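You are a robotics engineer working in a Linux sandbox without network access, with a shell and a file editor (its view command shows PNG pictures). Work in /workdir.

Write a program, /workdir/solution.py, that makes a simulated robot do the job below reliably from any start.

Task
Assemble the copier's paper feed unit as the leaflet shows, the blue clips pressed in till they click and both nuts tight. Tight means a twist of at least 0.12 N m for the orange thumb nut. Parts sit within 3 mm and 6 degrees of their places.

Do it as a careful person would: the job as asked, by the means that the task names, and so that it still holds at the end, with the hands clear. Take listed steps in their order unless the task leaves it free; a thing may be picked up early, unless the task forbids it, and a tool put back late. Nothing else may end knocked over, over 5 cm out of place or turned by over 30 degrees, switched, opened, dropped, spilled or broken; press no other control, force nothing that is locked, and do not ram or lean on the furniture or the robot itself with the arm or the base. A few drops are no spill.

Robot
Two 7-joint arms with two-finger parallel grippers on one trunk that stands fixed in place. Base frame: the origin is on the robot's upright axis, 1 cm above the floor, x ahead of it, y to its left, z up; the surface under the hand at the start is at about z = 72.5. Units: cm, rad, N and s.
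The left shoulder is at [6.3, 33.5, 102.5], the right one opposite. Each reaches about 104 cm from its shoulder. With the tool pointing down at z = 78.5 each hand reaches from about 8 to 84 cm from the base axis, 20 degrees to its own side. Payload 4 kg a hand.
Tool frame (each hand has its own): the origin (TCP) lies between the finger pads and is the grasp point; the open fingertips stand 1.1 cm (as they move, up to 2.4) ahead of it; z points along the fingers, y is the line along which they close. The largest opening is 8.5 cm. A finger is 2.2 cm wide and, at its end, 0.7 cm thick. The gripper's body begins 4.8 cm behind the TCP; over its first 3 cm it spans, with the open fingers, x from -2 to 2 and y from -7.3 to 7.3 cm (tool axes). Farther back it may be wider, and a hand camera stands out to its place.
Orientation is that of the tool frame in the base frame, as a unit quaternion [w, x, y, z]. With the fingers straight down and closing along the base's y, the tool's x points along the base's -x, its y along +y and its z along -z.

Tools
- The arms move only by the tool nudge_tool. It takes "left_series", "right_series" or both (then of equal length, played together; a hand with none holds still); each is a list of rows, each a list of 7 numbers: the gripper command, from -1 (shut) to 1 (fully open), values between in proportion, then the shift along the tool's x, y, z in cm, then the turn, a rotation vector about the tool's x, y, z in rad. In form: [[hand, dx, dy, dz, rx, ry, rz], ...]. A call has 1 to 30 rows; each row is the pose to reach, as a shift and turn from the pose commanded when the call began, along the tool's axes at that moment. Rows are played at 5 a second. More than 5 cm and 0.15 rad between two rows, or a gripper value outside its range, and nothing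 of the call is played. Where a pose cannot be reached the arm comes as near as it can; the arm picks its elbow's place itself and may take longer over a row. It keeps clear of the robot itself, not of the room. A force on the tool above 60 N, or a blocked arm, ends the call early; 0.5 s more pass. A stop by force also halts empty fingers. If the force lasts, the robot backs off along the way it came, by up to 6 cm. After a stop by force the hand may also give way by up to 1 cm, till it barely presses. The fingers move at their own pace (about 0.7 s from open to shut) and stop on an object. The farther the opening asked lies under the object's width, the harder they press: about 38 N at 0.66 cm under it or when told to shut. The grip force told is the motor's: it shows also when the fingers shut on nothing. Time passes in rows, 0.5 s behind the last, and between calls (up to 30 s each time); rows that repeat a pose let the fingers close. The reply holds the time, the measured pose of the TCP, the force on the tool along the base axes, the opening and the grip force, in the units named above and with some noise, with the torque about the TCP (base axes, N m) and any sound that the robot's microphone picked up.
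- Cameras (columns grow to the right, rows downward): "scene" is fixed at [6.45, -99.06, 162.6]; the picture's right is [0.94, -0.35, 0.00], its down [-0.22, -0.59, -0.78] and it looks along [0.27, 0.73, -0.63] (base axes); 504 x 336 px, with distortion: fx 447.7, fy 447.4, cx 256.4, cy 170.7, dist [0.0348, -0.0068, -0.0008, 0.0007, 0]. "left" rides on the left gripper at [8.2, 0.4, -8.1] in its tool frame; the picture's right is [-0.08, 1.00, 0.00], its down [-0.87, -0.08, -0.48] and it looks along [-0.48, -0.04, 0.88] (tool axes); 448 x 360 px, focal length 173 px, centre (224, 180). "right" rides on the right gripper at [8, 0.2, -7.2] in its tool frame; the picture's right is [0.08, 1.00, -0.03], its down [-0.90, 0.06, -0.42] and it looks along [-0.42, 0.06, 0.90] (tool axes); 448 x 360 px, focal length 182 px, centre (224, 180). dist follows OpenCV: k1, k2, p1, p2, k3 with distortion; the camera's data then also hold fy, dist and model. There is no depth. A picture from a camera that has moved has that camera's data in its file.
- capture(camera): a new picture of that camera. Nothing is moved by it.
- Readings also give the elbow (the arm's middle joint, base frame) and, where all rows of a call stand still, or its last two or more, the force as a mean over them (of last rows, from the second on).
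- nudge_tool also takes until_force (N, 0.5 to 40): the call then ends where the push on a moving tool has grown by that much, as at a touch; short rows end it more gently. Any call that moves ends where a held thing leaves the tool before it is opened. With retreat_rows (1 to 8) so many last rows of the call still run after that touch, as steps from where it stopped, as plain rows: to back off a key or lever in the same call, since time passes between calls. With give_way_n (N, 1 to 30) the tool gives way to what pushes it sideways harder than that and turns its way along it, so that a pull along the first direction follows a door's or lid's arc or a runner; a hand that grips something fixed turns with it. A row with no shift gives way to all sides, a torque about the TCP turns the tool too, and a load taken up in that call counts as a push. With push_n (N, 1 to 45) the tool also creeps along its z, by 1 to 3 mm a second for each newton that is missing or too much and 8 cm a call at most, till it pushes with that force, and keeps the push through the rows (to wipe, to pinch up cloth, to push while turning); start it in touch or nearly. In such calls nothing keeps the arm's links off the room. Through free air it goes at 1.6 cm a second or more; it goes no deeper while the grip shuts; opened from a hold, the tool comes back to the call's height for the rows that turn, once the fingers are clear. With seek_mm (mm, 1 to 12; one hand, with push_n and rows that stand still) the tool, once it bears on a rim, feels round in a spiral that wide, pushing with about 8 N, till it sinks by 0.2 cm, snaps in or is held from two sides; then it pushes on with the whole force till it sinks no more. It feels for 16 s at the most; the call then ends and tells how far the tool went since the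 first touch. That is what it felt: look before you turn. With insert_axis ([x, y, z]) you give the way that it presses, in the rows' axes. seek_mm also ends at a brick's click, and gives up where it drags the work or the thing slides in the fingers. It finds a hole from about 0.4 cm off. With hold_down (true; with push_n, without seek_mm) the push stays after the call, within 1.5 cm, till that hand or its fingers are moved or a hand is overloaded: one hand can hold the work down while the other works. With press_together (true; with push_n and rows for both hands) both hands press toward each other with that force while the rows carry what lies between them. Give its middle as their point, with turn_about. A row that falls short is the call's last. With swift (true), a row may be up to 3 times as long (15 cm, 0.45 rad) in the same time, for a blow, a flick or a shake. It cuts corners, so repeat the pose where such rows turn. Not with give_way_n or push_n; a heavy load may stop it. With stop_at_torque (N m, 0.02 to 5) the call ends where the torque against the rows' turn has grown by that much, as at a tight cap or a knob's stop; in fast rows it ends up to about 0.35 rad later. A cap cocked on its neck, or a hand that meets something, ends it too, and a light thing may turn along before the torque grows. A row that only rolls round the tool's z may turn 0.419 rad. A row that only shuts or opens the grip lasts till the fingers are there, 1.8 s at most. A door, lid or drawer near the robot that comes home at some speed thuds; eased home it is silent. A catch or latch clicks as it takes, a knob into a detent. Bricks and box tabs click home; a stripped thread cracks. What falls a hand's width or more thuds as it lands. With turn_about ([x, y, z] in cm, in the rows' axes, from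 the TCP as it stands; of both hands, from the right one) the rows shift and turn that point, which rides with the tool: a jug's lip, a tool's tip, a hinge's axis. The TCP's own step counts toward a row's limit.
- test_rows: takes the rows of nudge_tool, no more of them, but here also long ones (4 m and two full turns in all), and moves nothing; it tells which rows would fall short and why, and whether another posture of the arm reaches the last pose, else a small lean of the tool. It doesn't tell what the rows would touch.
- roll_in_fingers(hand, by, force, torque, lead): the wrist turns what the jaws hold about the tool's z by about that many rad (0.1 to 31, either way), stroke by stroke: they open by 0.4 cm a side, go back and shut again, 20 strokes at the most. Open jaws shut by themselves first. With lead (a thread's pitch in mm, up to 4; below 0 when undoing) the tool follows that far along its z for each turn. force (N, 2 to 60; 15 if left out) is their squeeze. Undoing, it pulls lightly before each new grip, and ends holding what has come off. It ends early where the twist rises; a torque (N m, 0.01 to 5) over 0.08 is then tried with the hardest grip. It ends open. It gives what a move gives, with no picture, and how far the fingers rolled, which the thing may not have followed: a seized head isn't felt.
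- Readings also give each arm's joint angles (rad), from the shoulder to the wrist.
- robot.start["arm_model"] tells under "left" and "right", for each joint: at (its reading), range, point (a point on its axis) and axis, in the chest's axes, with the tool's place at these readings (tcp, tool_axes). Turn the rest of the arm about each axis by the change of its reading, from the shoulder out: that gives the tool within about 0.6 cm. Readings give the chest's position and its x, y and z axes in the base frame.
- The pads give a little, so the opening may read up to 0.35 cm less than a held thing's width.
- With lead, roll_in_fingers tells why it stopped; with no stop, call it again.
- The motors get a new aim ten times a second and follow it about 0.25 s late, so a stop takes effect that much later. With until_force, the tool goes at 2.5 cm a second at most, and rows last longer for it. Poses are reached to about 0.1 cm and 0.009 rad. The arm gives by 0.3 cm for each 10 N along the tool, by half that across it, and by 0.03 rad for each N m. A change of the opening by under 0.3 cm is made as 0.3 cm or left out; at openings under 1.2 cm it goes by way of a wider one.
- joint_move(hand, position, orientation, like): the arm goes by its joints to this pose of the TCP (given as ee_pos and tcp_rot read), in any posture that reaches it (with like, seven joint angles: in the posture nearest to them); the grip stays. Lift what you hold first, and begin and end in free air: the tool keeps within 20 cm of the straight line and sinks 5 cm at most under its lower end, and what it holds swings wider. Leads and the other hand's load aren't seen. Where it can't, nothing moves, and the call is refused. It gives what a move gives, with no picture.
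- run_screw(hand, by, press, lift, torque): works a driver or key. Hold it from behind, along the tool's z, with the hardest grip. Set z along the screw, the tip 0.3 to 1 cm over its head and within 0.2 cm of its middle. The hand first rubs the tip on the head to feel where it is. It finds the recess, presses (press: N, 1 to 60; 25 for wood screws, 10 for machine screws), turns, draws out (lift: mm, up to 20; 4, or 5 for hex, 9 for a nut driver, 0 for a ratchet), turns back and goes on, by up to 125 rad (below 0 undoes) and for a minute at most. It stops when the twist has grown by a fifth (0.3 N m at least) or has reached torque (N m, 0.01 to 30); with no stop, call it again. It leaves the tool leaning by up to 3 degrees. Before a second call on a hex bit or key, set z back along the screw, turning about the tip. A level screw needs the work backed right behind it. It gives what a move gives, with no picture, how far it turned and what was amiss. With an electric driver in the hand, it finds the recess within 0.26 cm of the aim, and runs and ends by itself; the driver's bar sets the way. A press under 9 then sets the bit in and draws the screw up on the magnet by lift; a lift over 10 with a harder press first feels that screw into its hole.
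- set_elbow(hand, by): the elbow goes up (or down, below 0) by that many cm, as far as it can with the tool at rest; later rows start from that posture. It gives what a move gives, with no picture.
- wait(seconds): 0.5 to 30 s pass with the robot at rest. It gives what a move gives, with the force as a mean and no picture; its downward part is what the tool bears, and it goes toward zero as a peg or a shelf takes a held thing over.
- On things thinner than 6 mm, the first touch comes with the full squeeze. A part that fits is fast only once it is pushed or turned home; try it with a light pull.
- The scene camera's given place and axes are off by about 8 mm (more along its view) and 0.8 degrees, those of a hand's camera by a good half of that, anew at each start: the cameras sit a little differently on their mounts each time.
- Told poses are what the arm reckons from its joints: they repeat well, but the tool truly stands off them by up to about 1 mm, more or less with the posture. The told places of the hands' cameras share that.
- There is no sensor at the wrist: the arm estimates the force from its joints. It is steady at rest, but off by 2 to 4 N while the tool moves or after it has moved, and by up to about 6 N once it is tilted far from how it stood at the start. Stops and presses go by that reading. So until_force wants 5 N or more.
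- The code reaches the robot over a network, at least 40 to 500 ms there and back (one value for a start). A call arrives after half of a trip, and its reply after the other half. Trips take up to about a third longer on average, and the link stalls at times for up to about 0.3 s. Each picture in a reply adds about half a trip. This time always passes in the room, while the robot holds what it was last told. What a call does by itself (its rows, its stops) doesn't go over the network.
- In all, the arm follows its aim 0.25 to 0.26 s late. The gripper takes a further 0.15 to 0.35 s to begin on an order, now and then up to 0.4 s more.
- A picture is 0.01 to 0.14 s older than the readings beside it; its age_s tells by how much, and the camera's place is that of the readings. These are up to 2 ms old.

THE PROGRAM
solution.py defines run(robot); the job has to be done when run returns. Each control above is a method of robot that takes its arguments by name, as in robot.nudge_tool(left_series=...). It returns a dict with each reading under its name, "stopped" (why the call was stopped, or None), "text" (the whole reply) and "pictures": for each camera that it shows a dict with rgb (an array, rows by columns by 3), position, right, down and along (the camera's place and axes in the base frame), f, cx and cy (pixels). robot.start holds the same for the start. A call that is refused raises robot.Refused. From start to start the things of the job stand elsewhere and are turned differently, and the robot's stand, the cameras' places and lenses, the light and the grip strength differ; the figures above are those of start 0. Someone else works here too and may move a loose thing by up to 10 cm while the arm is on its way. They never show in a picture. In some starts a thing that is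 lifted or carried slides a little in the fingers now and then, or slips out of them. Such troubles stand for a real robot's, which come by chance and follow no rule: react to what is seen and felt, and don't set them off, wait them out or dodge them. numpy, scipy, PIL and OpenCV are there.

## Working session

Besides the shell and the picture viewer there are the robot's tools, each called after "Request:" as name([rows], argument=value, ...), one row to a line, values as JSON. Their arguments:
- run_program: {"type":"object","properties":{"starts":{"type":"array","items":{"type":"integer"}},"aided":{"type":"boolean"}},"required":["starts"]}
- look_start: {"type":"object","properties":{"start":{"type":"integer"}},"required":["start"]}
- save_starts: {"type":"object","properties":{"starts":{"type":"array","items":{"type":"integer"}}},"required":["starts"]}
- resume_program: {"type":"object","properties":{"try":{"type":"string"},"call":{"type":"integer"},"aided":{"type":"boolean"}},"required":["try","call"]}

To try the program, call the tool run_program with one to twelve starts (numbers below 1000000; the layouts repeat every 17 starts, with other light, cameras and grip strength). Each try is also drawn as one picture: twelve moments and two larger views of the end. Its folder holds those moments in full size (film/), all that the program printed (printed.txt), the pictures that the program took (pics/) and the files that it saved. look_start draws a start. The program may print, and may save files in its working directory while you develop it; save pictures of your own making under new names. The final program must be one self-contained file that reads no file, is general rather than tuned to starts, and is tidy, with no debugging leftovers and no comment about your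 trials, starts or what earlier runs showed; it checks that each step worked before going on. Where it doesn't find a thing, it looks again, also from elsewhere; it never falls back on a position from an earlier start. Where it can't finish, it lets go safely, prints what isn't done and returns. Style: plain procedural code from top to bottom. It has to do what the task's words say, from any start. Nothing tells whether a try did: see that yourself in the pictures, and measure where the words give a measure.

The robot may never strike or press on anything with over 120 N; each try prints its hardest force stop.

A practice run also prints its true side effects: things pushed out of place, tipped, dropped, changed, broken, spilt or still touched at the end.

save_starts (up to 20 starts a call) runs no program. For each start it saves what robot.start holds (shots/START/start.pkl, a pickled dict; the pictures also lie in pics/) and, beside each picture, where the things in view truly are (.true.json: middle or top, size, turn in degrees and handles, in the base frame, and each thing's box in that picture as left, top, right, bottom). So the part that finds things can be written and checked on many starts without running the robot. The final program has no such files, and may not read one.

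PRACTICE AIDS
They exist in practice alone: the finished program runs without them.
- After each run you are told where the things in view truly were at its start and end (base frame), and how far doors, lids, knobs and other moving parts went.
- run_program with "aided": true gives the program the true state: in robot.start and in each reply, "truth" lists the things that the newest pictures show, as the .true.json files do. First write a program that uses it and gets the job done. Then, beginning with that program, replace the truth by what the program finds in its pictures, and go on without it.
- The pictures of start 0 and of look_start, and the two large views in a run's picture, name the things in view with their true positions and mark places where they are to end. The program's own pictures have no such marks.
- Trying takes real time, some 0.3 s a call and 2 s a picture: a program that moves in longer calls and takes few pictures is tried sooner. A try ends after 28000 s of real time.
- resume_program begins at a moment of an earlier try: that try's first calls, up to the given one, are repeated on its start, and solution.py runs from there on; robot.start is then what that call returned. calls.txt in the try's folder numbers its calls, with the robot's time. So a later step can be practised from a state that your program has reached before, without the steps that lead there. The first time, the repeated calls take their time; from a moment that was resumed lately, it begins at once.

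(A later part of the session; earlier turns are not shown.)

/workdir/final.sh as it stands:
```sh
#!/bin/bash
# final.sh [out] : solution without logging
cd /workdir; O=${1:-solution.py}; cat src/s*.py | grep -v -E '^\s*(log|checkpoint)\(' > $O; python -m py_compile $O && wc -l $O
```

```bash
cd /workdir && cat src/s3*.py src/s5*.py
```

```text
# ---------------------------------------------------------------- moving

UPPER_ARM, FOREARM, WRIST_RANGE = 42.1, 31.4, (25.0, 73.0)
TABLE = 74.0  # a first guess at the height of the work


class Setback(Exception):
    """A step did not work and has to be tried anew."""


def reading(arm, name):
    return np.array(job.reply[arm.name + "_" + name], float)


def measured(arm):
    pose = shift(reading(arm, "ee_pos") + arm.offset)
    pose[:3, :3] = Rotation.from_quat(np.roll(reading(arm, "tcp_rot"), -1)).as_matrix()
    return pose


def wrist(arm, pose):
    """Where the wrist stands from the shoulder."""
    return apply(pose, -30.9 * Z) - arm.shoulder


def twist(arm, pose):
    """About how far the wrist is rolled from the middle of its range."""
    return -arm.side * heading(wrist(arm, pose) @ pose[:3, :3])


def across(arm, pose):
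    """How far the arm is swung across the chest."""
    return -arm.side * heading(wrist(arm, pose))


def bend(arm, pose):
    """How far the wrist is bent at least, wherever the elbow stands. Near zero, the wrist may flip over."""
    out = wrist(arm, pose)
    forearm = np.clip((out @ out + FOREARM ** 2 - UPPER_ARM ** 2) / (2 * FOREARM * norm(out)), -1, 1)
    return np.arccos(np.clip(pose[:3, 2] @ unit(out), -1, 1)) - np.arccos(forearm)


def in_range(arm, pose):
    return (WRIST_RANGE[0] + 0.3 < norm(wrist(arm, pose)) < WRIST_RANGE[1] - 0.3 and 0.15 < bend(arm, pose) < 1.85
            and abs(twist(arm, pose)) < 2.85 - 0.5 * max(lean_of(pose) - 0.3, 0) and across(arm, pose) < 1.25)


def split(arm, pose):
    """The tool's position and lean, and the wrist's roll."""
    return np.r_[at(pose), swing(-Z, pose[:3, 2]), twist(arm, pose)]


def eased(arm, pose):
    """The pose, moved level where the wrist would be too near the shoulder or too far from it."""
    out = wrist(arm, pose)
    near, far = np.sqrt(np.maximum(np.square(WRIST_RANGE) - out[2] ** 2, 0))
    return shift(unit(out * [1, 1, 0]) * (np.clip(norm(out[:2]), near, far) - norm(out[:2]))) @ pose


def joined(arm, x):
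    pose = eased(arm, nudged(x) @ DOWN)
    return pose @ turn(Z * arm.side * (x[6] - twist(arm, pose)))


def whole_turns(angle):
    return 2 * np.pi * round(angle / (2 * np.pi))


def path(arm, corners, step=4.5, turn_step=0.14, start=None):
    """Poses at most a step apart that lead through the corners without rolling the wrist past its stop."""
    poses = [arm.pose if start is None else start]
    marks = [split(arm, pose) for pose in poses + corners]
    if start is None:
        marks[0][6] += whole_turns(reading(arm, "joint angles")[6] - marks[0][6])
    for a, b, corner in zip(marks, marks[1:], corners):
        if norm(b[:2] - a[:2]) < 6 and abs(b[6] - a[6]) > 5.9:
            b[6] -= whole_turns(b[6] - a[6])
        count = int(norm(b[:3] - a[:3]) / step) + 1
        for _ in range(8):
            leg = [joined(arm, x) for x in np.linspace(a, b, count + 1)[1:-1]] + [corner]
            moves = inv(poses[-1:] + leg[:-1]) @ leg
            excess = max(max(norm(at(move)) / step, angle_of(move) / turn_step) for move in moves)
            if excess <= 1:
                break
            count = min(int(count * excess) + 1, 150)
        poses += leg
    return poses[1:]


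def series(arm, poses):
    grip = float(np.clip(arm.opening / 4.25 - 1, -1, 1))
    steps = inv(arm.pose) @ np.array(poses)
    return {arm.name + "_series": [[grip, *at(step).tolist(), *turn_of(step).tolist()] for step in steps]}


def play(arm, poses, **options):
    """Moves the tool through the poses and tells whether it got to the last one.

    arm.pose is the commanded pose, from which the next rows count; it is kept true by the noisy readings.
    """
    for first in range(0, len(poses), 21):
        batch = poses[first:first + 21]
        job.reply = job.robot.nudge_tool(**series(arm, batch), **options)
        job.sounds += str(job.reply.get("heard") or "")
        stopped, error = job.reply["stopped"] or "", inv(batch[-1]) @ measured(arm)
        reached = not stopped and norm(at(error)) < 0.4 and angle_of(error) < 0.04
        if "row's line" in stopped and len(batch) > 1:
            way = unit(at(batch[-1]) - at(batch[-2]))
            arm.pose = shift(way * (way @ (at(measured(arm)) - at(batch[-1])))) @ batch[-1]
        elif reached and "push_n" not in options:
            free = not options and norm(at(batch[-1]) - at(arm.pose)) > 0.9
            trust = 0.3 if norm(at(error)) < 0.12 else 0.85 * free
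            arm.pose = batch[-1] @ nudged(np.r_[trust * at(error), min(trust, 0.3) * turn_of(error)])
        else:
            arm.pose = measured(arm)
        if arm.held and reading(arm, "gripper_width") < arm.width - 0.25:
            raise Setback(f"the {arm.held.kind} slipped")
        if not reached:
            return False
    return True


def glide(arm, goal, step=4.5, **options):
    return play(arm, path(arm, [goal], step), **options)


def set_opening(arm, opening):
    arm.opening = opening
    play(arm, [arm.pose] * 2)
    return float(reading(arm, "gripper_width"))


def gap_between(shape, pose, thing):
    """About how far a placed shape is from a thing, up to 2 cm."""
    gap = 2.0
    for a, b, change in ((shape, thing.shape, inv(thing.pose) @ pose), (thing.shape, shape, inv(pose) @ thing.pose)):
        points = apply(change, a.points)
        points = points[((points > b.low - 2) & (points < b.high + 2)).all(1)]
        gap = min(gap, outside(b, points).min()) if len(points) else gap
    return gap


def fits(shape, pose, margin, but=None):
    """Whether a placed shape keeps clear of everything. After setbacks, it may brush what is only roughly known."""
    daring = 0.1 * np.clip(job.setbacks - 1, 0, 3)
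    return all(gap_between(shape, pose, thing) > margin + (thing.slack and thing.slack - daring)
               for thing in [job.room, job.frame, job.fixtures] + job.parts if thing is not but)


def hand_fits(arm, pose, opening, margin, but=None):
    opening = round(opening, 1)
    if opening not in arm.shapes:
        arm.shapes[opening] = make_shape(arm_solids(opening, at(arm.told_mount)), 0.8)
        arm.shapes[opening].points = np.r_[arm.shapes[opening].points, arm.shapes[opening].corners]
    return fits(arm.shapes[opening], pose, margin, but or arm.held)


def detour(part, start, goal):
    """Points, if any are needed, that lead a carried part round the frame rather than over it."""
    def cost(points):
        way = apply(inv(job.frame.pose), [at(start), *points, at(goal)])[:, :2]
        over = (abs(np.linspace(way[:-1], way[1:], 40)) < [wide, 7]).all(2).mean(0)
        return norm(way[1:] - way[:-1], axis=1) @ (1 + 6 * over) + 3 * len(points)

    wide = 10 + 0.6 * part.shape.high[0]
    ring = apply(job.frame.pose, grid([-wide - 2.5, 0, wide + 2.5], [-9, 9], [0]))
    return min((points for count in range(3) for points in product(ring, repeat=count)), key=cost)


def route(arm, goal, start=None):
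    """The corners of the way to a pose: up, across as low as is clear, and down."""
    origin = arm.pose if start is None else start
    by = detour(arm.held, origin, goal) if arm.held else ()
    now = reading(arm, "gripper_width")
    openings = [arm.width] if arm.held else np.linspace(arm.opening, now, int(abs(now - arm.opening) / 3 + 1.9))
    for level in job.frame.pose[2, 3] + np.array([6, 8, 10, 12, 14, 18, 22]):
        corners = [eased(arm, shift(Z * max(0, level - pose[2, 3])) @ pose)
                   for pose in (origin, *(shift(point) @ attitude(goal) for point in by), goal)]
        if all(hand_fits(arm, pose, opening, 0.7)
               and (not arm.held or fits(arm.held.shape, pose @ arm.in_hand, 0.7, arm.held))
               for pose in path(arm, corners, 2, start=start)[len(path(arm, corners[:1], 2, start=start)):]
               for opening in openings):
            break
    return corners[int(level <= origin[2, 3]):len(corners) - int(level <= goal[2, 3])] + [goal]


def reachable(arm, corners):
    if min(bend(arm, pose) for pose in path(arm, corners, 8, 0.3)) < 0.08:
        return False
    try:
        return "fall short" not in job.robot.test_rows(**series(arm, path(arm, corners, 40, 1.3)))["text"]
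    except job.robot.Refused:
        return False


def follow(arm, corners):
    """Moves through free air and tells whether the tool got there."""
    arrived = play(arm, path(arm, corners))
    if job.reply["stopped"]:
        arm.failed.append(corners[-1])
        job.frame_known = False
        raise Setback(f"the {arm.name} arm met something")
    return arrived


def travel(arm, goal):
    if not any(follow(arm, route(arm, goal)) for _ in range(2)):
        arm.failed.append(goal)
        raise Setback(f"the {arm.name} hand fell short")


def try_travel(arm, goal):
    corners = in_range(arm, goal) and route(arm, goal)
    return corners and reachable(arm, corners) and follow(arm, corners)


def contorted(arm):
    angles = reading(arm, "joint angles")
    return max(abs(angles[[0, 2, 4]])) > 1.75 or angles[1] < -0.3 or angles[5] < 0


def park(arm):
    """Takes the hand aside, and there gives the arm its ordinary posture."""
    if norm(at(arm.pose) - at(arm.home)) > 1:
        play(arm, path(arm, route(arm, arm.home)))
    if contorted(arm):
        log("contorted", arm.name, reading(arm, "joint angles"))
        with suppress(job.robot.Refused):
            job.reply = job.robot.joint_move(hand=arm.name, position=at(arm.home).tolist(), orientation=[0, 1, 0, 0],
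                                             like=[-0.4, 0.35, 0, 1.7, 0, 1.1, 0.4])
            arm.pose = measured(arm)
        log("now", reading(arm, "joint angles"), at(arm.pose), job.reply["stopped"])


def make_room(arm):
    for other in job.arms:
        if other is not arm or contorted(arm):
            park(other)


def viewpoint(arm, target, yaw, lean, distance, aside=0.0):
    """The tool's pose from which its camera sees the target clear of the fingers."""
    sight = unit(np.array([-0.3, aside, 0.95]))
    return shift(target) @ turn(Z * yaw) @ DOWN @ turn(-Y * lean) @ shift(-at(arm.mount) - distance * sight)


# ---------------------------------------------------------------- calibration

def set_frame(pose, scale):
    """Places the frame and what stands round it. The known parts move along."""
    for part in job.parts:
        part.pose = pose @ inv(job.frame.pose) @ part.pose
    job.scale = scale
    job.frame = Record(pose=pose, slack=0, shape=make_shape(frame_solids(), 0.25, scale))
    job.room = Record(pose=pose, slack=0, shape=make_shape(room_solids(), 4, scale))
    job.fixtures = Record(pose=pose, slack=0.15, shape=make_shape(fixture_solids(), 0.5, scale))


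def fit_frame(arm, views, spread, reaches):
    """Fits the camera's mount and the frame's pose and size to pictures taken from several sides."""
    mount, pose = arm.mount, job.frame.pose

    def frame_pose(x):
        return pose @ shift(x[6:9]) @ turn(Z * x[9])

    def place(x):
        to_camera, sized = inv(mount @ nudged(x)), frame_pose(x) @ np.diag([1 + x[10]] * 3 + [1])
        return [to_camera] + [to_camera @ inv(view.tool) @ shift(slack) @ sized
                              for view, slack in zip(views, x[11:].reshape(-1, 3))]

    x, agree = adjust([(views[0], finger_outline)] + [(view, frame_outline) for view in views], place,
                      spread + [0.02] * 3 * len(views), reaches)
    arm.mount = mount @ nudged(x)
    set_frame(frame_pose(x), job.scale * (1 + x[10]))
    return agree[1:]


def white_balance(views):
    """The gains that make the frame's steel plate grey."""
    tints = []
    for view in views:
        seen = apply(inv(camera(view)) @ job.frame.pose, grid(span(4, 0.5), 1.8 + span(2, 0.5), [0.6]))
        colours = sample(view.image, pixels(view, seen)[None])[0][in_sight(view, seen)]
        tints += [c.mean() / c for c in colours if 40 < c.min() and c.max() < 235]
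    return np.median(tints, 0).astype(np.float32) if tints else np.ones(3, np.float32)


def calibrate(arm, spread):
    """Looks at the frame from all sides; tells whether the pictures agree with it."""
    make_room(arm)
    arm.opening, views = 8.5, []
    for yaw, lean, distance in ((0, 0.05, 25), (0, 0.35, 24), (0.8, 0.1, 21), (1.57, 0.25, 23), (3.14, -0.3, 22),
                                (3.14, 0.1, 23), (4.7, -0.05, 22)):
        if try_travel(arm, viewpoint(arm, at(job.frame.pose) + 2 * Z, arm.side * yaw, lean, distance)):
            views.append(snap(arm))
            fit_frame(arm, views, spread, [10, 8, 6, 4, 3, 2])
    if len(views) < 3:
        return False
    if not job.parts:
        arm.balance = arm.balance * white_balance(views)
    agree = fit_frame(arm, views, spread, [2, 1.5, 1.5])
    arm.sees_frame_at = at(job.frame.pose)
    return np.median(agree) > 0.6


def set_up(robot):
    job.robot, job.reply, job.arms, job.parts, job.in_vain = robot, robot.start, [], [], []
    job.sounds, job.setbacks, job.trouble, job.frame_known = "", 0, "it took too many moves", False
    job.mishaps = Setback, robot.Refused, ValueError, cv2.error
    set_frame(shift([-40, 0, 80]), 0.96)  # out of the way till it is found
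    for name, side in (("right", -1), ("left", 1)):
        arm = Record(name=name, side=side, opening=8.5, balance=np.ones(3, np.float32), held=None,
                     offset=np.zeros(3), shapes={}, failed=[])
        arm.pose = measured(arm)
        arm.mount = arm.told_mount = inv(arm.pose) @ told_pose(robot.start["pictures"][name])
        arm.shoulder = (np.array(robot.start["arm_model"][name]["point"][1]) @ robot.start["chest axes"]
                        + robot.start["chest position"])
        arm.home = shift(arm.shoulder + [38, side * 16.5, -3]) @ turn(Z * np.pi) @ DOWN
        job.arms.append(arm)
        mount_from_fingers(snap(arm))


def find_frame():
    """Finds the frame. As long as it is bare, it also shows its size and how both hand cameras sit."""
    (right, left), before = job.arms, job.frame.pose
    mount, anywhere = [0.2, 0.2, 0.3] + [0.015] * 3, [1, 1, 1, 0.05]
    if job.parts:
        looks = [(right, [1e-4] * 6 + anywhere + [1e-4])]
    else:
        looks = [(right, mount + anywhere + [0.04]), (left, mount + [0.1, 0.1, 0.1, 0.005, 0.001])]
    for x, y in ((55, -5), (45, 10), (65, 10), (45, -20), (65, -20), (55, 0)):
        agree, pose = spot_frame(snap(right), TABLE)
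        if agree > 0.55:
            set_frame(pose, job.scale)
            if all(calibrate(arm, spread) for arm, spread in looks):
                break
        make_room(right)
        try_travel(right, viewpoint(right, [x, y, TABLE], -np.pi / 2, 0, 32))
    else:
        set_frame(before, job.scale)
        raise Setback("the frame is not to be seen")
    gap = at(job.frame.pose) - right.sees_frame_at  # the two arms reckon their places a little differently
    right.offset, right.pose = right.offset + gap, shift(gap) @ right.pose
    job.shapes = {kind: make_shape(solids, 0.25 if kind in LONG else 0.14, job.scale)
                  for kind, solids in part_solids().items()}
    job.frame_known, job.last_seen = True, at(job.frame.pose)


# ---------------------------------------------------------------- choosing a grip

PINCHES = {  # best first: closing axis, width, the point between the pads, how far the tips may go past it
    "spring": [(Y, 1.32, (0, 0, 0.15), 0.55), (Y, 1.32, (0, 0, 0.4), 0.3)],
    "pad": [(Y, 1.8, (0, 0, z), 0.45) for z in (0, -0.25)] + [(Z, 0.6, (0, 0, 0), 0.3), (X, 4.0, (0, 0, 0), 0.45)],
    "bearing": [(X, 1.51, (0, 0, 0.2), 0.6), (Y, 2.2, (0, 0, 0.2), 0.6), (Z, 1.8, (0, 0, 0), 0.4)],
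    "green shaft": [(Y, 2.58, (0.4, 0, 0), 0.8), (Y, 0.8, (3.7, 0, 0), 0.9)],
    "black shaft": [(Y, 0.8, (1.0, 0, 0), 1.0), (Y, 2.58, (4.2, 0, 0), 0.8), (Y, 0.8, (-1.5, 0, 0), 1.0)],
    "clip": [(Y, 1.76, (0, 0, 0.65), 0.65), (Y, 3.0, (0, 0, -0.24), 0.4), (X, 1.36, (0, 0, -0.24), 0.4),
             (Z, 1.92, (0, 0, 0), 0.4)],
    "guide": [(Y, 0.38, (x, 0, 0.35), 0.42) for x in (0, -2, 2)] + [(Y, 3.0, (x, 0, -0.38), 0.5) for x in (0, -2, 2)]
             + [(unit(Z - 0.15 * a * Y), 0.53, (0, 1.25 * a, -0.38), 0.4) for a in SIDES]
             + [(unit(Y + 0.55 * a * Z), 2.85, (0, -0.3 * a, 0.16), 0.3) for a in SIDES],
    "nut": [(Y, 1.98, (0, 0, 0.3), 0.5)],
}
HOVER = 5.0


def symmetries(kind):
    if kind in ROUND:
        return [turn(Z * k * np.pi / 6) for k in range(12)]
    if "shaft" in kind:
        return [turn(X * roll) for roll in (0, -0.2, 0.2, -0.4, 0.4)]
    return [np.eye(4), turn(Z * np.pi)]


def grips(part, pinches, leans):
    """The ways to take a part as it lies: for each, the tool's pose in the part's axes with the tips at the point."""
    found = []
    for (rank, (axis, width, point, depth)), same in product(enumerate(pinches), symmetries(part.kind)):
        axis, down = same[:3, :3] @ axis, -part.pose[2, :3]
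        signs = SIDES if "shaft" in part.kind or axis[2] else [1]
        for sign, lean in product(signs, np.unique(np.outer(SIDES, leans))):
            if abs(axis @ down) < (0.85 if part.kind == "guide" else 0.45):
                pose, along = shift(job.scale * np.array(point)), unit(down - axis * (axis @ down))
                pose[:3, :3] = np.c_[np.cross(sign * axis, along), sign * axis, along]
                if along[2] < -0.9 and "shaft" not in part.kind:
                    pose = turned(pose, swing(along, -Z))
                short = 0.35 * abs(np.sin(2 * lean)) * (part.kind != "spring")  # a finger's corner holds a flat face
                pose = backed(pose @ turn(Y * lean), fingertip(width * job.scale) + short)
                found.append(Record(pose=pose, width=width * job.scale, depth=depth * job.scale, cost=0.3 * rank))
    return found


def effort(arm, pose):
    """How awkward a pose is for an arm."""
    stretch = norm(wrist(arm, pose))
    failures = sum(norm(at(pose) - at(other)) < 8 and angle_of(inv(pose) @ other) < 0.65 for other in arm.failed)
    return (2 * lean_of(pose) + max(abs(twist(arm, pose)) - 1.8, 0) + 3 * max(across(arm, pose) - 0.85, 0)
            + 0.02 * stretch + 0.15 * max(stretch - 68, 0) + 2 * max(0.5 - bend(arm, pose), 0) + 2 * failures)


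def bites(arm, part, grip):
    """The tool's poses in the part's axes, deepest first, at which the open fingers find room round it."""
    fingers, found = make_shape(finger_solids(grip.width + 0.1), 0.4), []
    if hand_fits(arm, backed(part.pose @ grip.pose, HOVER - grip.depth), 8.5, 0.4):
        asides = [0] + [-0.3, 0.3, -0.6, 0.6] * (part.kind != "nut")
        for depth, aside in product(np.arange(grip.depth, 0.05, -0.07), asides):
            pose = grip.pose @ shift([aside, 0, depth])
            if gap_between(fingers, part.pose @ pose, part) > 0.04:
                found += [(abs(aside) / 2 - depth - spare / 3, pose, spare) for spare in (1.0, 0.5)]
    return (bite for _, *bite in sorted(found, key=lambda bite: bite[0])
            if hand_fits(arm, part.pose @ bite[0], grip.width + bite[1], 0.1, part))


def plan_move(part, targets, pinches, leans):
    """The easiest hand and grip that take a part to one of the targets, each given as (pose, cost); or None."""
    options, chance = [], np.random.default_rng(job.setbacks)
    for arm, grip in product(job.arms, grips(part, pinches, leans)):
        start = part.pose @ grip.pose
        if in_range(arm, start) and in_range(arm, backed(start, HOVER)):
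            ends = [(cost, pose @ same) for pose, cost in targets for same in symmetries(part.kind)]
            ends = [(cost + effort(arm, end @ grip.pose) + 0.1 * angle_of(inv(part.pose) @ end), end)
                    for cost, end in ends if lean_of(end @ grip.pose) < 1.1 and in_range(arm, end @ grip.pose)]
            ends = sorted(ends, key=lambda end: end[0])[:24]
            if ends:
                cost = grip.cost + effort(arm, start) + ends[0][0] + 0.5 * max(job.setbacks - 1, 0) * chance.random()
                options.append((cost, arm, grip, [end for _, end in ends]))
    tests = 0
    for _, arm, grip, ends in sorted(options, key=lambda option: option[0]):
        clear = ((pose, spare, end) for pose, spare in bites(arm, part, grip) for end in ends
                 if hand_fits(arm, end @ pose, grip.width + 0.6, 0.1, part))
        for pose, spare, end in islice(clear, 2 if tests < 24 else 0):
            start, tests = part.pose @ pose, tests + 1
            laden = Record(**{**vars(arm), "held": part, "in_hand": inv(pose), "width": grip.width})
            make_room(arm)
            if reachable(arm, route(arm, backed(start, HOVER)) + [start] + route(laden, end @ pose, start)):
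                return Record(arm=arm, part=part, grip=pose, width=grip.width, spare=spare, target=end)


def rest_of(part):
    """Which of its kind's ways of lying a part is nearest to."""
    return int(np.argmax([max((turn(rest) @ same)[2, :3] @ part.pose[2, :3] for same in symmetries(part.kind))
                          - 2 * (period is TIPS) for rest, period in RESTS[part.kind]]))


def later_effort(part, pose):
    """How awkward it will be to take a part aslant, which it needs unless it is upright in this pose."""
    if pose[2, 2] > 0.99:
        return 0
    side, lean = (pose[:, 2], 0.9) if pose[2, 2] > -0.99 else (pose[:, 0], 1.0)
    tool = shift(at(pose)) @ turn(Z * heading(side)) @ DOWN @ turn(Y * lean)
    near, far = backed(tool, 3), backed(tool, 3 + HOVER)
    return min([effort(arm, far) for arm in job.arms if in_range(arm, near) and in_range(arm, far)
                and hand_fits(arm, shift(Z * 0.7) @ near, 4, 0.2, part) and hand_fits(arm, far, 8.5, 0.7, part)],
               default=10)


def free_places(part, rest, period):
    """Poses, with their costs, in which the part would lie that way on a clear patch of the board."""
    spots = apply(job.frame.pose, grid(span(33, 1), np.arange(-14, 12), [0.4]))
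    room = np.min([outside(thing.shape, apply(inv(thing.pose), spots))
                   for thing in [job.frame, job.fixtures] + job.parts if thing is not part], 0)
    handy = np.mean([arm.shoulder for arm in job.arms], 0) + 40 * X
    cost = (0.5 * np.maximum(5 - room, 0) + 0.02 * norm(spots - at(part.pose), axis=1)
            + 0.03 * norm((spots - handy)[:, :2], axis=1) + 100 * (room < part.shape.high.max() + 0.5))
    height = -apply(turn(rest), part.shape.corners)[:, 2].min() - (0.1 if part.kind == "spring" else 0.4)
    places = []
    for _ in range(4):
        spot = spots[cost.argmin()]
        poses = [shift(spot + Z * height) @ turn(Z * yaw) @ turn(rest) for yaw in np.arange(12) * np.pi / 6]
        if cost.min() < 100:
            places += [(pose, cost.min() + (0 if period is TIPS else later_effort(part, pose))) for pose in poses]
        cost[norm(spots - spot, axis=1) < 8] = 200
    return places


def plan_righting(part):
    """A move that sets the part down nearer to upright."""
    leans = [0] if part.kind in LONG else [0.25, 0.4] if part.kind == "spring" else [0.55, 0.7, 0.9, 1.0]
    for rest in RESTS[part.kind][:rest_of(part)]:
        plan = plan_move(part, free_places(part, *rest), PINCHES[part.kind], leans)
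        if plan:
            return plan


def plan_shifting(part):
    """A move that sets the part down the same way up where it is easier to take. A clip is held by its plate."""
    places = [(pose, cost + (norm(at(pose) - at(part.pose)) < 4))
              for pose, cost in free_places(part, *RESTS[part.kind][rest_of(part)])]
    return plan_move(part, places, PINCHES[part.kind][part.kind == "clip":], (0, 0.25, 0.5, 0.75))
```

```bash
cd /workdir && cat src/s2*.py
```

```text
# ---------------------------------------------------------------- pictures

BARE_BOARD = np.array([p for p in grid(span(34, 2), span(14, 1) - 1.5, [0]) if abs(p[0]) > 14 or abs(p[1]) > 7])


def make_view(arm, picture):
    """A picture with the tool's pose and the maps that shapes are matched against."""
    tool = shift(arm.offset) @ told_pose(picture) @ inv(arm.told_mount)
    opening = round(max(job.reply[arm.name + "_gripper_width"], 0.0), 2)
    image = cv2.GaussianBlur(np.asarray(picture["rgb"], np.float32), (0, 0), 0.5) * arm.balance
    return Record(arm=arm, tool=tool, opening=opening, image=image, f=picture["f"], maps={},
                  centre=np.array([picture["cx"], picture["cy"]]) - 0.5, hand=make_shape(hand_solids(opening), 10))


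def told_pose(picture):
    u, _, vt = np.linalg.svd(np.array([picture["right"], picture["down"], picture["along"]]).T)
    pose = shift(picture["position"])
    pose[:3, :3] = u @ vt
    return pose


def snap(arm):
    return make_view(arm, job.robot.capture(camera=arm.name)["pictures"][arm.name])


def camera(view):
    return view.tool @ view.arm.mount


def pixels(view, seen):
    """Where points given in the camera's axes show in the picture."""
    return seen[..., :2] / np.maximum(seen[..., 2:], 0.5) * view.f + view.centre


def in_sight(view, seen, margin=0.1):
    """Which of these points lie in the picture and are not behind the gripper."""
    good = (seen[:, 2] > 2) & (np.abs(pixels(view, seen) - view.centre) < view.centre - 3).all(1)
    good[good] = ~blocked(view.hand, apply(view.arm.mount, seen[good]), at(view.arm.mount), margin)
    return good


def sample(image, uv, mode=cv2.INTER_LINEAR):
    return cv2.remap(image, uv.astype(np.float32), None, mode, borderMode=cv2.BORDER_REPLICATE)


def ramp(value, low, high):
    return np.clip((value - low) / (high - low), 0, 1)


def on_board(view, image):
    """The image's values where it shows the board."""
    seen = apply(inv(camera(view)) @ job.frame.pose, BARE_BOARD)
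    return np.append(sample(image, pixels(view, seen)[None])[0][in_sight(view, seen)], np.median(image[:180:4, ::4]))


def likeness(view, colour):
    """How much each pixel looks like a colour, from 0 to 1; None for colours that tell nothing."""
    if colour not in view.maps:
        r, g, b = view.image.transpose(2, 0, 1) + 10
        level = np.median(g[:180:4, ::4])
        if colour == "black":
            like = ramp(np.maximum(r, b) / level, 0.75, 0.3)
        elif colour == "hole":
            like = ramp(g / level, 1.0, 0.3)
        elif colour == "blue":
            like = ramp((b - r) / (b + r), 0.08, 0.3)
        elif colour == "green":
            like = ramp((g - np.maximum(r, b)) / g, 0.04, 0.2)
        elif colour == "orange":
            like = ramp((r - g) / (r + g), 0.04, 0.2) * ramp((r - b) / (r + b), 0.2, 0.45)
        elif colour == "glint":
            contrast = cv2.morphologyEx(np.log(b), cv2.MORPH_GRADIENT, np.ones((7, 7)))
            like = likeness(view, "pale") * ramp(contrast, 0.2, 0.45)
        elif colour == "streaky":
            closed, opened = (cv2.morphologyEx(b, way, np.ones((7, 7))) for way in (cv2.MORPH_CLOSE, cv2.MORPH_OPEN))
            like = ramp(np.log(closed / opened), 0, 1)
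        elif colour == "warm":
            like = ramp((r - b) / (r + b), 0.17, 0.27)
        elif " or " in colour:
            like = np.maximum(*(likeness(view, name) for name in colour.split(" or ")))
        elif colour == "pale":
            tint = cv2.GaussianBlur((b - r) / (b + r), (0, 0), 0.8)
            like = ramp(tint - np.median(on_board(view, tint)), 0.025, 0.07) * ramp(tint, 0.25, 0.15)
        else:
            like = None
        view.maps[colour] = like
    return view.maps[colour]


def outline(shape, view, placed, screens=()):
    """The edge points of a shape, placed in the camera's axes, that the picture shows."""
    eye = at(inv(placed))
    sight = unit(eye - shape.points)
    one, other = (sight * shape.one).sum(1), (sight * shape.other).sum(1)
    i = np.flatnonzero(np.where(shape.smooth, one * other < 0, (one > 0) | (other > 0) | shape.hollow))
    i = i[in_sight(view, apply(placed, shape.points[i]))]
    i = i[~blocked(shape, shape.points[i], eye)]
    for screen in screens:
        to_screen = inv(screen.pose) @ camera(view)
        i = i[~blocked(screen.shape, apply(to_screen @ placed, shape.points[i]), at(to_screen), 0.1)]
    points, out = shape.points[i], unit(shape.one[i] + shape.other[i])
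    uv = pixels(view, apply(placed, points))
    along = pixels(view, apply(placed, points + shape.steps[i])) - uv
    normal = unit(along[:, ::-1] * [1, -1])
    normal[((pixels(view, apply(placed, points + 0.01 * out)) - uv) * normal).sum(1) < 0] *= -1
    rim = one[i] * other[i] < 0
    for colour, same in shape.by_colour.items():
        k = rim & (shape.colours[i] == colour)
        rim[k] = ~blocked(same, eye + 5 * (points[k] + 0.05 * out[k] - eye), eye)
    return Record(points=points, uv=uv, normal=normal, length=norm(along, axis=1), rim=rim, colours=shape.colours[i])


def select(edge, keep):
    return Record(**{name: value[keep] for name, value in vars(edge).items()})


def find_edges(view, edge, reach):
    """For each edge point: how far along its normal the picture has an edge, and how clear that is."""
    steps = span(reach + 1, 0.5)
    lines = edge.uv[:, None] + steps[:, None] * edge.normal[:, None]
    aside = 0.8 * edge.normal[:, None, ::-1] * [1, -1]
    profile = sum(sample(view.image, lines + k * aside, cv2.INTER_CUBIC) for k in (-1, 0, 1)) / 3
    slope = norm(profile[:, 2:] - profile[:, :-2], axis=2) / np.sqrt(3)
    merit = slope[:, 1:-1] * ((slope[:, 1:-1] >= slope[:, 2:]) & (slope[:, 1:-1] > slope[:, :-2]))
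    for colour in set(edge.colours[edge.rim]):
        like, k = likeness(view, colour), edge.rim & (edge.colours == colour)
        if like is not None:
            inner, outer = (sample(like, lines[k, 2:-2] + d * edge.normal[k, None]) for d in (-1.3, 1.3))
            merit[k] *= ramp(inner - outer, 0, 0.2)
    best = (np.sqrt(merit) * np.exp(-0.5 * (steps[2:-2] / reach) ** 2)).argmax(1)
    rows = np.arange(len(best))
    a, b, c = (slope[rows, best + k] for k in range(3))
    peak = np.clip(0.25 * (a - c) / np.minimum(a - 2 * b + c, -1e-6), -0.25, 0.25)
    glare = 0.09 * np.sign((profile[rows, best + 3] - profile[rows, best + 1]).sum(1))
    return steps[best + 2] + peak + glare, ramp(merit[rows, best], 2, 20)


def adjust(sights, place, spread, reaches, x=None):
    """Finds the numbers x that lay outlines on the pictures' edges.

    sights: (view, function that gives the outline of a placed shape); place(x): the placing for each sight;
    spread: how far each number is expected to lie from zero. Also gives the share of edge points that agree.
    """
    x = np.zeros(len(spread)) if x is None else x
    prior = np.asarray(spread, float) ** -2
    agree = np.zeros(len(sights))
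    for reach in reaches:
        placed = np.array(place(x))
        change = np.array([(np.array(place(x + 1e-5 * e)) - placed)[:, :3] / 1e-5 for e in np.eye(len(x))])
        rows = []
        for k, (view, trace) in enumerate(sights):
            edge = trace(view, placed[k])
            if len(edge.uv):
                miss, clear = find_edges(view, edge, reach)
                seen = apply(placed[k], edge.points)
                pull = np.c_[edge.normal, -(edge.normal * seen[:, :2]).sum(1) / seen[:, 2]] * view.f / seen[:, 2:]
                lever = pull[:, :, None] * np.c_[edge.points, np.ones(len(seen))][:, None]
                rows.append((lever.reshape(-1, 12) @ change[:, k].reshape(-1, 12).T, miss,
                             clear * np.minimum(edge.length, 2), np.full(len(miss), k)))
        if not rows:
            break
        slope, miss, weight, owner = (np.concatenate(column) for column in zip(*rows))
        step = np.zeros(len(x))
        for width in max(0.3, reach / 5) * np.array([4, 2, 1.5, 1, 1, 1]):
            w = 2 * weight / (1 + ((miss - slope @ step) / width) ** 2)
            step = np.linalg.solve(slope.T @ (slope * w[:, None]) + np.diag(prior), slope.T @ (w * miss) - prior * x)
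        x = x + step
        fits = (np.abs(miss - slope @ step) < 0.7) & (weight > 0.1)
        agree = np.bincount(owner, fits, len(sights)) / np.maximum(np.bincount(owner, None, len(sights)), 20)
    return x, agree


# ---------------------------------------------------------------- the cameras and the frame

def finger_outline(view, placed):
    bare = Record(**{**vars(view), "hand": make_shape(hand_solids(view.opening)[:1], 10)})
    edge = outline(make_shape(finger_solids(view.opening), 0.1), bare, placed)
    free = (edge.points[:, 2] > fingertip(view.opening) - 0.6) | (np.abs(edge.points[:, 1]) < view.opening / 2 + 0.01)
    return select(edge, edge.rim & free)


def frame_outline(view, placed):
    """The black rims of the frame that its parts leave in sight."""
    moved = camera(view) @ placed @ inv(job.frame.pose)
    screens = [Record(shape=part.shape, pose=moved @ part.pose) for part in job.parts
               if norm(at(part.pose - job.frame.pose)) < 20]
    edge = outline(job.frame.shape, view, placed, screens)
    return select(edge, edge.rim & (edge.colours == "black"))


def mount_from_fingers(view):
    """Corrects the camera's place on the hand by where the fingers show in its picture."""
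    arm = view.arm
    edge = finger_outline(view, inv(arm.mount))
    offsets = grid(span(0.9, 0.1), span(0.9, 0.1), span(3.6, 0.15))
    uv = pixels(view, apply(inv(arm.mount), edge.points) - offsets[:, None])
    shade = np.log(cv2.GaussianBlur(view.image.mean(2), (0, 0), 1.0) + 30)
    score = np.minimum(sample(shade, uv + 2 * edge.normal) - sample(shade, uv - 2 * edge.normal), 0.5).mean(1)
    rough = arm.mount @ shift(offsets[score.argmax()])
    x, agree = adjust([(view, finger_outline)], lambda x: [inv(rough @ shift(x))], [0.3] * 3, [3, 2, 1.5])
    if agree[0] > 0.6:
        arm.mount = rough @ shift(x)
    return agree[0]


def frame_guesses(view, height):
    """Poses in which the frame's walls would explain the black patches of a picture from afar."""
    dark = np.r_[grid([-9.2, 9.2], span(4, 1), [1.5]), grid([-9.2, 9.2], [-3.9, -0.8, 0.8, 3.9], [3.7]),
                 grid([-2.1, 2.1], [-3.2, -2.6, -2.0, -1.4], [1.4])]
    light = np.r_[grid(span(4, 2), [1.5, 3.5], [0.6]), grid([-9.2, 9.2], [-7.5, 8.5], [0]),
                  grid([-14.5, 14.5, -4.6, 4.6], [-3.5, -1.5], [0.6])]
    shade = cv2.GaussianBlur(likeness(view, "black"), (0, 0), 1.2)
    spots = grid(np.arange(25, 90, 0.6), span(36, 0.6), [height])
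    spots = spots[in_sight(view, apply(inv(camera(view)), spots), 1.0)]
    guesses = []
    for yaw in -np.pi / 2 + span(0.56, 0.07):
        a, b = (sample(shade, pixels(view, apply(inv(camera(view)), apply(turn(Z * yaw), p) + spots[:, None]))).mean(1)
                for p in (dark, light))
        guesses.append(Record(pose=shift(spots[(a - b).argmax()]) @ turn(Z * yaw), score=(a - b).max()))
    return guesses


def spot_frame(view, height):
    """Finds the frame, anywhere or near where it last stood; gives how well it agrees, and its pose."""
    nearby = [job.frame.pose @ turn(Z * yaw) for yaw in span(0.2, 0.04)]
    found = []
    for guesses in (frame_guesses(view, height),
                    sweep(job.frame.shape, nearby, [view], grid(span(5, 0.2), span(5, 0.2), [0]), job.parts)):
        for guess in leading(guesses, 3):
            def pose(x):
                return shift(x[:3]) @ guess.pose @ turn(Z * x[3])
            x, agree = adjust([(view, frame_outline)], lambda x: [inv(camera(view)) @ pose(x)], [1, 1, 2, 0.1],
                              [6, 5, 4, 3, 2, 1.5])
            found.append((agree[0], pose(x)))
    return max(found, key=lambda f: f[0])
```

```bash
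cd /workdir && ./final.sh && awk 'length>120' solution.py | wc -l && grep -n -E "log\(|checkpoint|truly|peek|open\(" solution.py; python -m pyflakes solution.py 2>&1 | head; df -h /workdir | tail -1; du -sh runs; md5sum solution.py
```

```text
1674 solution.py
0
350:            contrast = cv2.morphologyEx(np.log(b), cv2.MORPH_GRADIENT, np.ones((7, 7)))
354:            like = ramp(np.log(closed / opened), 0, 1)
475:    shade = np.log(cv2.GaussianBlur(view.image.mean(2), (0, 0), 1.0) + 30)
python3.13: No module named pyflakes
/dev/vda        252G   14G   68G  17% /
12G	runs
c2ebaf95509a5f51b37c7e8a08122304  solution.py
```

```bash
cd /workdir && md5sum solution.py && ls runs | tail -12
```

```text
c2ebaf95509a5f51b37c7e8a08122304  solution.py
027_start208
027_start209
027_start210
027_start211
028_start207
028_start212
028_start213
028_start214
028_start215
028_start216
028_start217
028_start218
```

Request:
run_program(starts=[300,301,302,303,304,305], aided=false)

```text
start 300: the program ran to its end; ended at 1502 s after 651 calls; force stops 0; side effects: none; picture: runs/029_start300/film.png
truly, at the start (base frame, cm): pad spring middle [38.5, 3.4, 74.4], turned -156.0 degrees; cork separation pad middle [38.7, -7.3, 74.9], turned -90.0 degrees; white bearing middle [32.2, -6.9, 74.7], turned -172.0 degrees; white bearing middle [37.2, 25.4, 74.7], turned 42.0 degrees; white bearing middle [58.7, -11.4, 74.7], turned -95.0 degrees; white bearing middle [62.0, -16.9, 74.7], turned -68.0 degrees; green pick roller shaft middle [58.6, 21.8, 76.5], turned -90.0 degrees; black transport roller shaft middle [58.2, -29.9, 76.5], turned -90.0 degrees; paper guide middle [50.3, 21.8, 75.1], turned -116.0 degrees; blue bearing clip middle [36.9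, -13.1, 74.5], turned 25.0 degrees; blue bearing clip middle [34.3, 1.8, 74.5], turned -106.0 degrees; blue bearing clip middle [57.9, -2.0, 74.5], turned 28.0 degrees; blue bearing clip middle [31.7, -28.1, 74.5], turned 137.0 degrees; orange thumb nut middle [36.2, -19.5, 74.6], turned 87.0 degrees; orange thumb nut middle [49.1, -24.8, 74.6], turned 92.0 degrees; feed unit frame middle [49.3, -3.5, 77.1], turned -90.0 degrees
truly, at the end (base frame, cm): cork separation pad middle [47.0, -3.6, 75.9], turned -90.0 degrees; white bearing middle [47.0, -12.7, 77.0], turned 89.0 degrees; white bearing middle [47.2, 5.6, 77.0], turned 89.0 degrees; white bearing middle [51.8, 5.6, 77.0], turned -91.0 degrees; white bearing middle [51.6, -12.7, 77.0], turned -91.0 degrees; green pick roller shaft middle [47.1, -4.0, 77.5], turned -91.0 degrees; black transport roller shaft middle [51.7, -4.0, 77.5], turned -91.0 degrees; paper guide middle [49.4, -3.6, 79.6], turned -91.0 degrees; blue bearing clip middle [51.8, 5.6, 78.9], turned 89.0 degrees; blue bearing clip middle [51.6, -12.7, 78.9], turned -91.0 degrees; blue bearing clip middle [46.9, -12.7, 78.9], turned 90.0 degrees; blue bearing clip middle [47.1, 5.6, 78.9], turned -91.0 degrees; orange thumb nut middle [49.4, 3.0, 80.2], turned 11.0 degrees; orange thumb nut middle [49.3, -10.1, 80.2], turned 27.0 degrees
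The feed unit is assembled.

start 301: the program ran to its end; ended at 1278 s after 608 calls; force stops 0; side effects: none; picture: runs/029_start301/film.png
truly, at the start (base frame, cm): pad spring middle [42.0, -0.9, 74.8], turned 180.0 degrees; cork separation pad middle [43.2, -4.9, 75.2], turned -93.0 degrees; white bearing middle [38.0, 12.8, 75.1], turned 171.0 degrees; white bearing middle [44.0, 12.2, 75.1], turned 172.0 degrees; white bearing middle [35.7, -31.1, 75.1], turned -15.0 degrees; white bearing middle [63.9, -4.1, 75.1], turned 105.0 degrees; green pick roller shaft middle [64.1, 23.4, 76.9], turned -93.0 degrees; black transport roller shaft middle [61.8, -28.2, 76.9], turned -93.0 degrees; paper guide middle [56.9, 21.9, 75.6], turned -93.0 degrees; blue bearing clip middle [39.9, 16.7, 74.9], turned -7.0 degrees; blue bearing clip middle [42.0, 26.4, 74.9], turned -172.0 degrees; blue bearing clip middle [34.2, -14.7, 74.3], turned -2.0 degrees; blue bearing clip middle [38.2, -20.8, 74.9], turned 127.0 degrees; orange thumb nut middle [39.7, -12.4, 74.9], turned -141.0 degrees; orange thumb nut middle [66.3, -9.1, 74.9], turned 155.0 degrees; feed unit frame middle [53.9, -1.6, 77.4], turned -93.0 degrees
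truly, at the end (base frame, cm): white bearing middle [51.2, -10.6, 77.4], turned -93.0 degrees; green pick roller shaft middle [51.6, -1.9, 77.8], turned -93.0 degrees; black transport roller shaft middle [56.2, -2.0, 77.8], turned -93.0 degrees; paper guide middle [53.9, -1.6, 80.0], turned -93.0 degrees; blue bearing clip middle [56.6, 7.5, 79.2], turned 88.0 degrees; blue bearing clip middle [55.8, -10.8, 79.2], turned -92.0 degrees; blue bearing clip middle [52.0, 7.7, 79.2], turned -92.0 degrees; blue bearing clip middle [51.2, -10.6, 79.2], turned 88.0 degrees; orange thumb nut middle [53.6, -8.1, 80.5], turned 68.0 degrees; orange thumb nut middle [54.2, 5.0, 80.5], turned 15.0 degrees
The feed unit is assembled.

start 302: the program ran to its end; ended at 1482 s after 827 calls; force stops 0; side effects: none; picture: runs/029_start302/film.png
truly, at the start (base frame, cm): pad spring middle [60.3, 6.2, 75.2], turned -45.0 degrees; cork separation pad middle [57.1, -3.8, 75.7], turned -96.0 degrees; white bearing middle [55.0, 18.9, 75.5], turned -65.0 degrees; white bearing middle [56.2, 11.6, 75.5], turned -169.0 degrees; white bearing middle [74.8, -9.7, 75.5], turned 20.0 degrees; white bearing middle [67.8, -34.6, 75.5], turned 120.0 degrees; green pick roller shaft middle [79.1, 22.1, 77.3], turned 84.0 degrees; black transport roller shaft middle [73.5, -27.4, 77.3], turned -96.0 degrees; paper guide middle [72.0, 21.1, 76.1], turned -96.0 degrees; blue bearing clip middle [55.7, 30.0, 75.3], turned 177.0 degrees; blue bearing clip middle [82.0, -0.3, 75.3], turned -172.0 degrees; blue bearing clip middle [68.6, -25.6, 75.3], turned -28.0 degrees; blue bearing clip middle [60.1, -25.5, 75.6], turned 2.0 degrees; orange thumb nut middle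 [49.5, -12.9, 75.4], turned 172.0 degrees; orange thumb nut middle [59.9, -15.0, 75.4], turned 93.0 degrees; feed unit frame middle [67.6, -1.3, 77.8], turned -96.0 degrees
truly, at the end (base frame, cm): white bearing middle [71.0, 7.3, 77.7], turned -97.0 degrees; white bearing middle [66.6, 7.9, 77.7], turned -97.0 degrees; white bearing middle [64.5, -9.7, 77.7], turned -96.0 degrees; white bearing middle [68.9, -10.2, 77.7], turned 83.0 degrees; green pick roller shaft middle [65.5, -1.3, 78.2], turned -97.0 degrees; black transport roller shaft middle [69.9, -1.9, 78.2], turned -97.0 degrees; paper guide middle [67.8, -1.2, 80.2], turned -97.0 degrees; blue bearing clip middle [71.0, 7.3, 79.5], turned -97.0 degrees; blue bearing clip middle [64.5, -9.7, 79.5], turned -97.0 degrees; blue bearing clip middle [68.9, -10.2, 79.5], turned -97.0 degrees; blue bearing clip middle [66.6, 7.8, 79.5], turned 83.0 degrees; orange thumb nut middle [67.0, -7.4, 80.7], turned 63.0 degrees; orange thumb nut middle [68.5, 5.1, 80.7], turned -15.0 degrees
truly, parts that move: blue mailer left front ear turns from 90 (shut) to 0 (open) degrees: -0 at the start, -0 to -0 on the way, -0 at the end
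The feed unit is assembled.

start 303: the program ran to its end; ended at 1370 s after 640 calls; force stops 0; side effects: none; picture: runs/029_start303/film.png
truly, at the start (base frame, cm): pad spring middle [36.7, 17.6, 75.2], turned 119.0 degrees; cork separation pad middle [36.0, 3.6, 75.7], turned -87.0 degrees; white bearing middle [56.6, 16.1, 75.5], turned 89.0 degrees; white bearing middle [59.5, 18.6, 75.5], turned 84.0 degrees; white bearing middle [30.9, -6.1, 75.5], turned -64.0 degrees; white bearing middle [31.3, 5.1, 75.5], turned 60.0 degrees; green pick roller shaft middle [54.6, 34.5, 77.3], turned -87.0 degrees; black transport roller shaft middle [57.2, -18.3, 77.3], turned -87.0 degrees; paper guide middle [47.4, 32.3, 76.1], turned -87.0 degrees; blue bearing clip middle [27.8, 32.2, 75.3], turned 84.0 degrees; blue bearing clip middle [27.0, 15.5, 75.1], turned -152.0 degrees; blue bearing clip middle [55.8, 4.6, 75.3], turned 34.0 degrees; blue bearing clip middle [30.9, -2.5, 75.3], turned 130.0 degrees; orange thumb nut middle [30.4, -13.3, 75.3], turned -67.0 degrees; orange thumb nut middle [45.4, -9.5, 75.3], turned -32.0 degrees; feed unit frame middle [46.6, 8.1, 77.9], turned -87.0 degrees
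truly, at the end (base frame, cm): cork separation pad middle [44.3, 7.9, 76.7], turned -87.0 degrees; white bearing middle [48.5, 17.6, 77.8], turned 93.0 degrees; white bearing middle [44.7, -1.4, 77.8], turned -87.0 degrees; white bearing middle [43.9, 17.3, 77.8], turned 93.0 degrees; green pick roller shaft middle [44.4, 7.5, 78.3], turned -87.0 degrees; black transport roller shaft middle [49.0, 7.8, 78.3], turned -87.0 degrees; paper guide middle [46.7, 8.1, 80.5], turned -87.0 degrees; blue bearing clip middle [49.5, -1.2, 79.7], turned 93.0 degrees; blue bearing clip middle [44.8, -1.4, 79.7], turned 93.0 degrees; blue bearing clip middle [43.8, 17.3, 79.7], turned -87.0 degrees; blue bearing clip middle [48.6, 17.5, 79.7], turned -87.0 degrees; orange thumb nut middle [47.0, 1.4, 81.0], turned 72.0 degrees; orange thumb nut middle [46.3, 14.8, 81.0], turned 113.0 degrees
The feed unit is assembled.

start 304: the program ran to its end; ended at 1298 s after 650 calls; force stops 0; side effects: none; picture: runs/029_start304/film.png
truly, at the start (base frame, cm): pad spring middle [38.9, -5.7, 75.1], turned -167.0 degrees; cork separation pad middle [34.5, 1.4, 75.6], turned -83.0 degrees; white bearing middle [28.0, 26.9, 75.4], turned 116.0 degrees; white bearing middle [28.6, 21.1, 75.4], turned -66.0 degrees; white bearing middle [60.2, -9.9, 75.4], turned -89.0 degrees; white bearing middle [27.4, 11.0, 75.4], turned 106.0 degrees; green pick roller shaft middle [50.9, 33.1, 77.2], turned 97.0 degrees; black transport roller shaft middle [56.9, -18.8, 77.2], turned -83.0 degrees; paper guide middle [45.2, 29.8, 76.0], turned -91.0 degrees; blue bearing clip middle [23.4, 17.1, 74.6], turned 168.0 degrees; blue bearing clip middle [52.7, 18.7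, 75.2], turned -178.0 degrees; blue bearing clip middle [55.1, 3.0, 75.2], turned -37.0 degrees; blue bearing clip middle [31.1, -24.5, 75.2], turned 73.0 degrees; orange thumb nut middle [30.6, -3.9, 75.2], turned -168.0 degrees; orange thumb nut middle [46.1, -10.9, 75.2], turned 38.0 degrees; feed unit frame middle [44.7, 6.6, 77.8], turned -83.0 degrees
truly, at the end (base frame, cm): white bearing middle [48.1, -2.4, 77.7], turned 96.0 degrees; white bearing middle [41.4, 15.5, 77.7], turned -83.0 degrees; green pick roller shaft middle [42.5, 5.8, 78.2], turned -83.0 degrees; black transport roller shaft middle [47.1, 6.4, 78.2], turned -84.0 degrees; paper guide middle [44.8, 6.6, 80.3], turned -84.0 degrees; blue bearing clip middle [46.0, 16.1, 79.6], turned -84.0 degrees; blue bearing clip middle [48.1, -2.3, 79.6], turned 97.0 degrees; blue bearing clip middle [41.4, 15.5, 79.6], turned -84.0 degrees; blue bearing clip middle [43.5, -2.9, 79.6], turned -84.0 degrees; orange thumb nut middle [45.5, 0.0, 80.9], turned 83.0 degrees; orange thumb nut middle [44.0, 13.2, 80.9], turned -57.0 degrees
The feed unit is assembled.

start 305: the program ran to its end; ended at 1408 s after 668 calls; force stops 0; side effects: none; picture: runs/029_start305/film.png
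truly, at the start (base frame, cm): pad spring middle [32.8, 6.0, 73.8], turned -116.0 degrees; cork separation pad middle [33.2, -4.9, 74.3], turned -94.0 degrees; white bearing middle [33.4, 27.1, 74.1], turned 71.0 degrees; white bearing middle [37.0, 15.8, 74.1], turned -125.0 degrees; white bearing middle [26.9, -0.6, 74.1], turned 58.0 degrees; white bearing middle [34.6, -14.3, 74.1], turned -164.0 degrees; green pick roller shaft middle [55.2, 23.3, 75.9], turned -94.0 degrees; black transport roller shaft middle [51.5, -29.0, 75.9], turned -94.0 degrees; paper guide middle [48.8, 21.6, 74.7], turned -103.0 degrees; blue bearing clip middle [59.4, 21.2, 73.9], turned -152.0 degrees; blue bearing clip middle [27.8, 6.7, 73.9], turned -108.0 degrees; blue bearing clip middle [55.0, 2.9, 73.9], turned -107.0 degrees; blue bearing clip middle [27.2, -22.0, 73.9], turned 152.0 degrees; orange thumb nut middle [40.4, -21.0, 73.9], turned -140.0 degrees; orange thumb nut middle [25.5, -29.3, 73.9], turned 90.0 degrees; feed unit frame middle [44.2, -1.7, 76.5], turned -94.0 degrees
truly, at the end (base frame, cm): white bearing middle [45.8, -11.1, 76.4], turned -94.0 degrees; green pick roller shaft middle [41.7, -2.0, 76.9], turned -94.0 degrees; black transport roller shaft middle [46.4, -2.3, 76.9], turned -94.0 degrees; paper guide middle [44.2, -1.7, 79.1], turned -94.0 degrees; blue bearing clip middle [45.8, -11.1, 78.3], turned -94.0 degrees; blue bearing clip middle [42.5, 7.7, 78.3], turned 86.0 degrees; blue bearing clip middle [41.1, -10.8, 78.3], turned -94.0 degrees; blue bearing clip middle [47.1, 7.4, 78.3], turned 86.0 degrees; orange thumb nut middle [43.7, -8.3, 79.6], turned 87.0 degrees; orange thumb nut middle [44.6, 4.9, 79.6], turned -35.0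 degrees
The feed unit is assembled.
```

```bash
cd /workdir && ls runs/029_start302 runs/029_start302/film && head -5 runs/029_start302/calls.txt && for s in 300 301 302 303 304 305; do echo == $s; grep -c . runs/029_start$s/calls.txt; grep roll_in runs/029_start$s/calls.txt | cut -c1-220; done
```

```text
runs/029_start302:
calls.txt
film
film.png
pics
printed.txt
solution.py

runs/029_start302/film:
00_0s.png
01_45s.png
02_87s.png
03_159s.png
04_223s.png
05_312s.png
06_452s.png
07_618s.png
08_852s.png
09_1002s.png
10_1244s.png
11_1482s.png
1 0.1 s capture
2 0.7 s capture
3 1.1 s capture
4 6.6 s nudge_tool
5 7.7 s nudge_tool
== 300
651
599 1035.6 s roll_in_fingers
602 1098.0 s roll_in_fingers
605 1160.4 s roll_in_fingers
608 1201.7 s roll_in_fingers
611 1216.2 s roll_in_fingers
636 1311.8 s roll_in_fingers
639 1387.3 s roll_in_fingers
642 1449.9 s roll_in_fingers
645 1478.4 s roll_in_fingers
648 1493.7 s roll_in_fingers
== 301
608
556 808.4 s roll_in_fingers
559 871.0 s roll_in_fingers
562 946.3 s roll_in_fingers
565 983.4 s roll_in_fingers
568 997.1 s roll_in_fingers
593 1084.2 s roll_in_fingers
596 1159.1 s roll_in_fingers
599 1231.8 s roll_in_fingers
602 1258.1 s roll_in_fingers
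605 1271.3 s roll_in_fingers
== 302
827
761 1108.5 s roll_in_fingers
764 1181.5 s roll_in_fingers
767 1219.0 s roll_in_fingers
770 1232.7 s roll_in_fingers
815 1350.7 s roll_in_fingers
818 1424.2 s roll_in_fingers
821 1461.5 s roll_in_fingers
824 1474.9 s roll_in_fingers
== 303
640
593 947.2 s roll_in_fingers
596 1021.3 s roll_in_fingers
599 1096.2 s roll_in_fingers
602 1110.7 s roll_in_fingers
628 1208.4 s roll_in_fingers
631 1283.3 s roll_in_fingers
634 1350.1 s roll_in_fingers
637 1363.3 s roll_in_fingers
== 304
650
603 901.5 s roll_in_fingers
606 963.2 s roll_in_fingers
609 1031.5 s roll_in_fingers
612 1045.9 s roll_in_fingers
638 1145.0 s roll_in_fingers
641 1206.6 s roll_in_fingers
644 1276.4 s roll_in_fingers
647 1290.0 s roll_in_fingers
== 305
668
600 970.8 s roll_in_fingers
603 1033.7 s roll_in_fingers
606 1096.8 s roll_in_fingers
609 1121.5 s roll_in_fingers
612 1135.4 s roll_in_fingers
656 1254.9 s roll_in_fingers
659 1330.1 s roll_in_fingers
662 1386.6 s roll_in_fingers
665 1400.5 s roll_in_fingers
```

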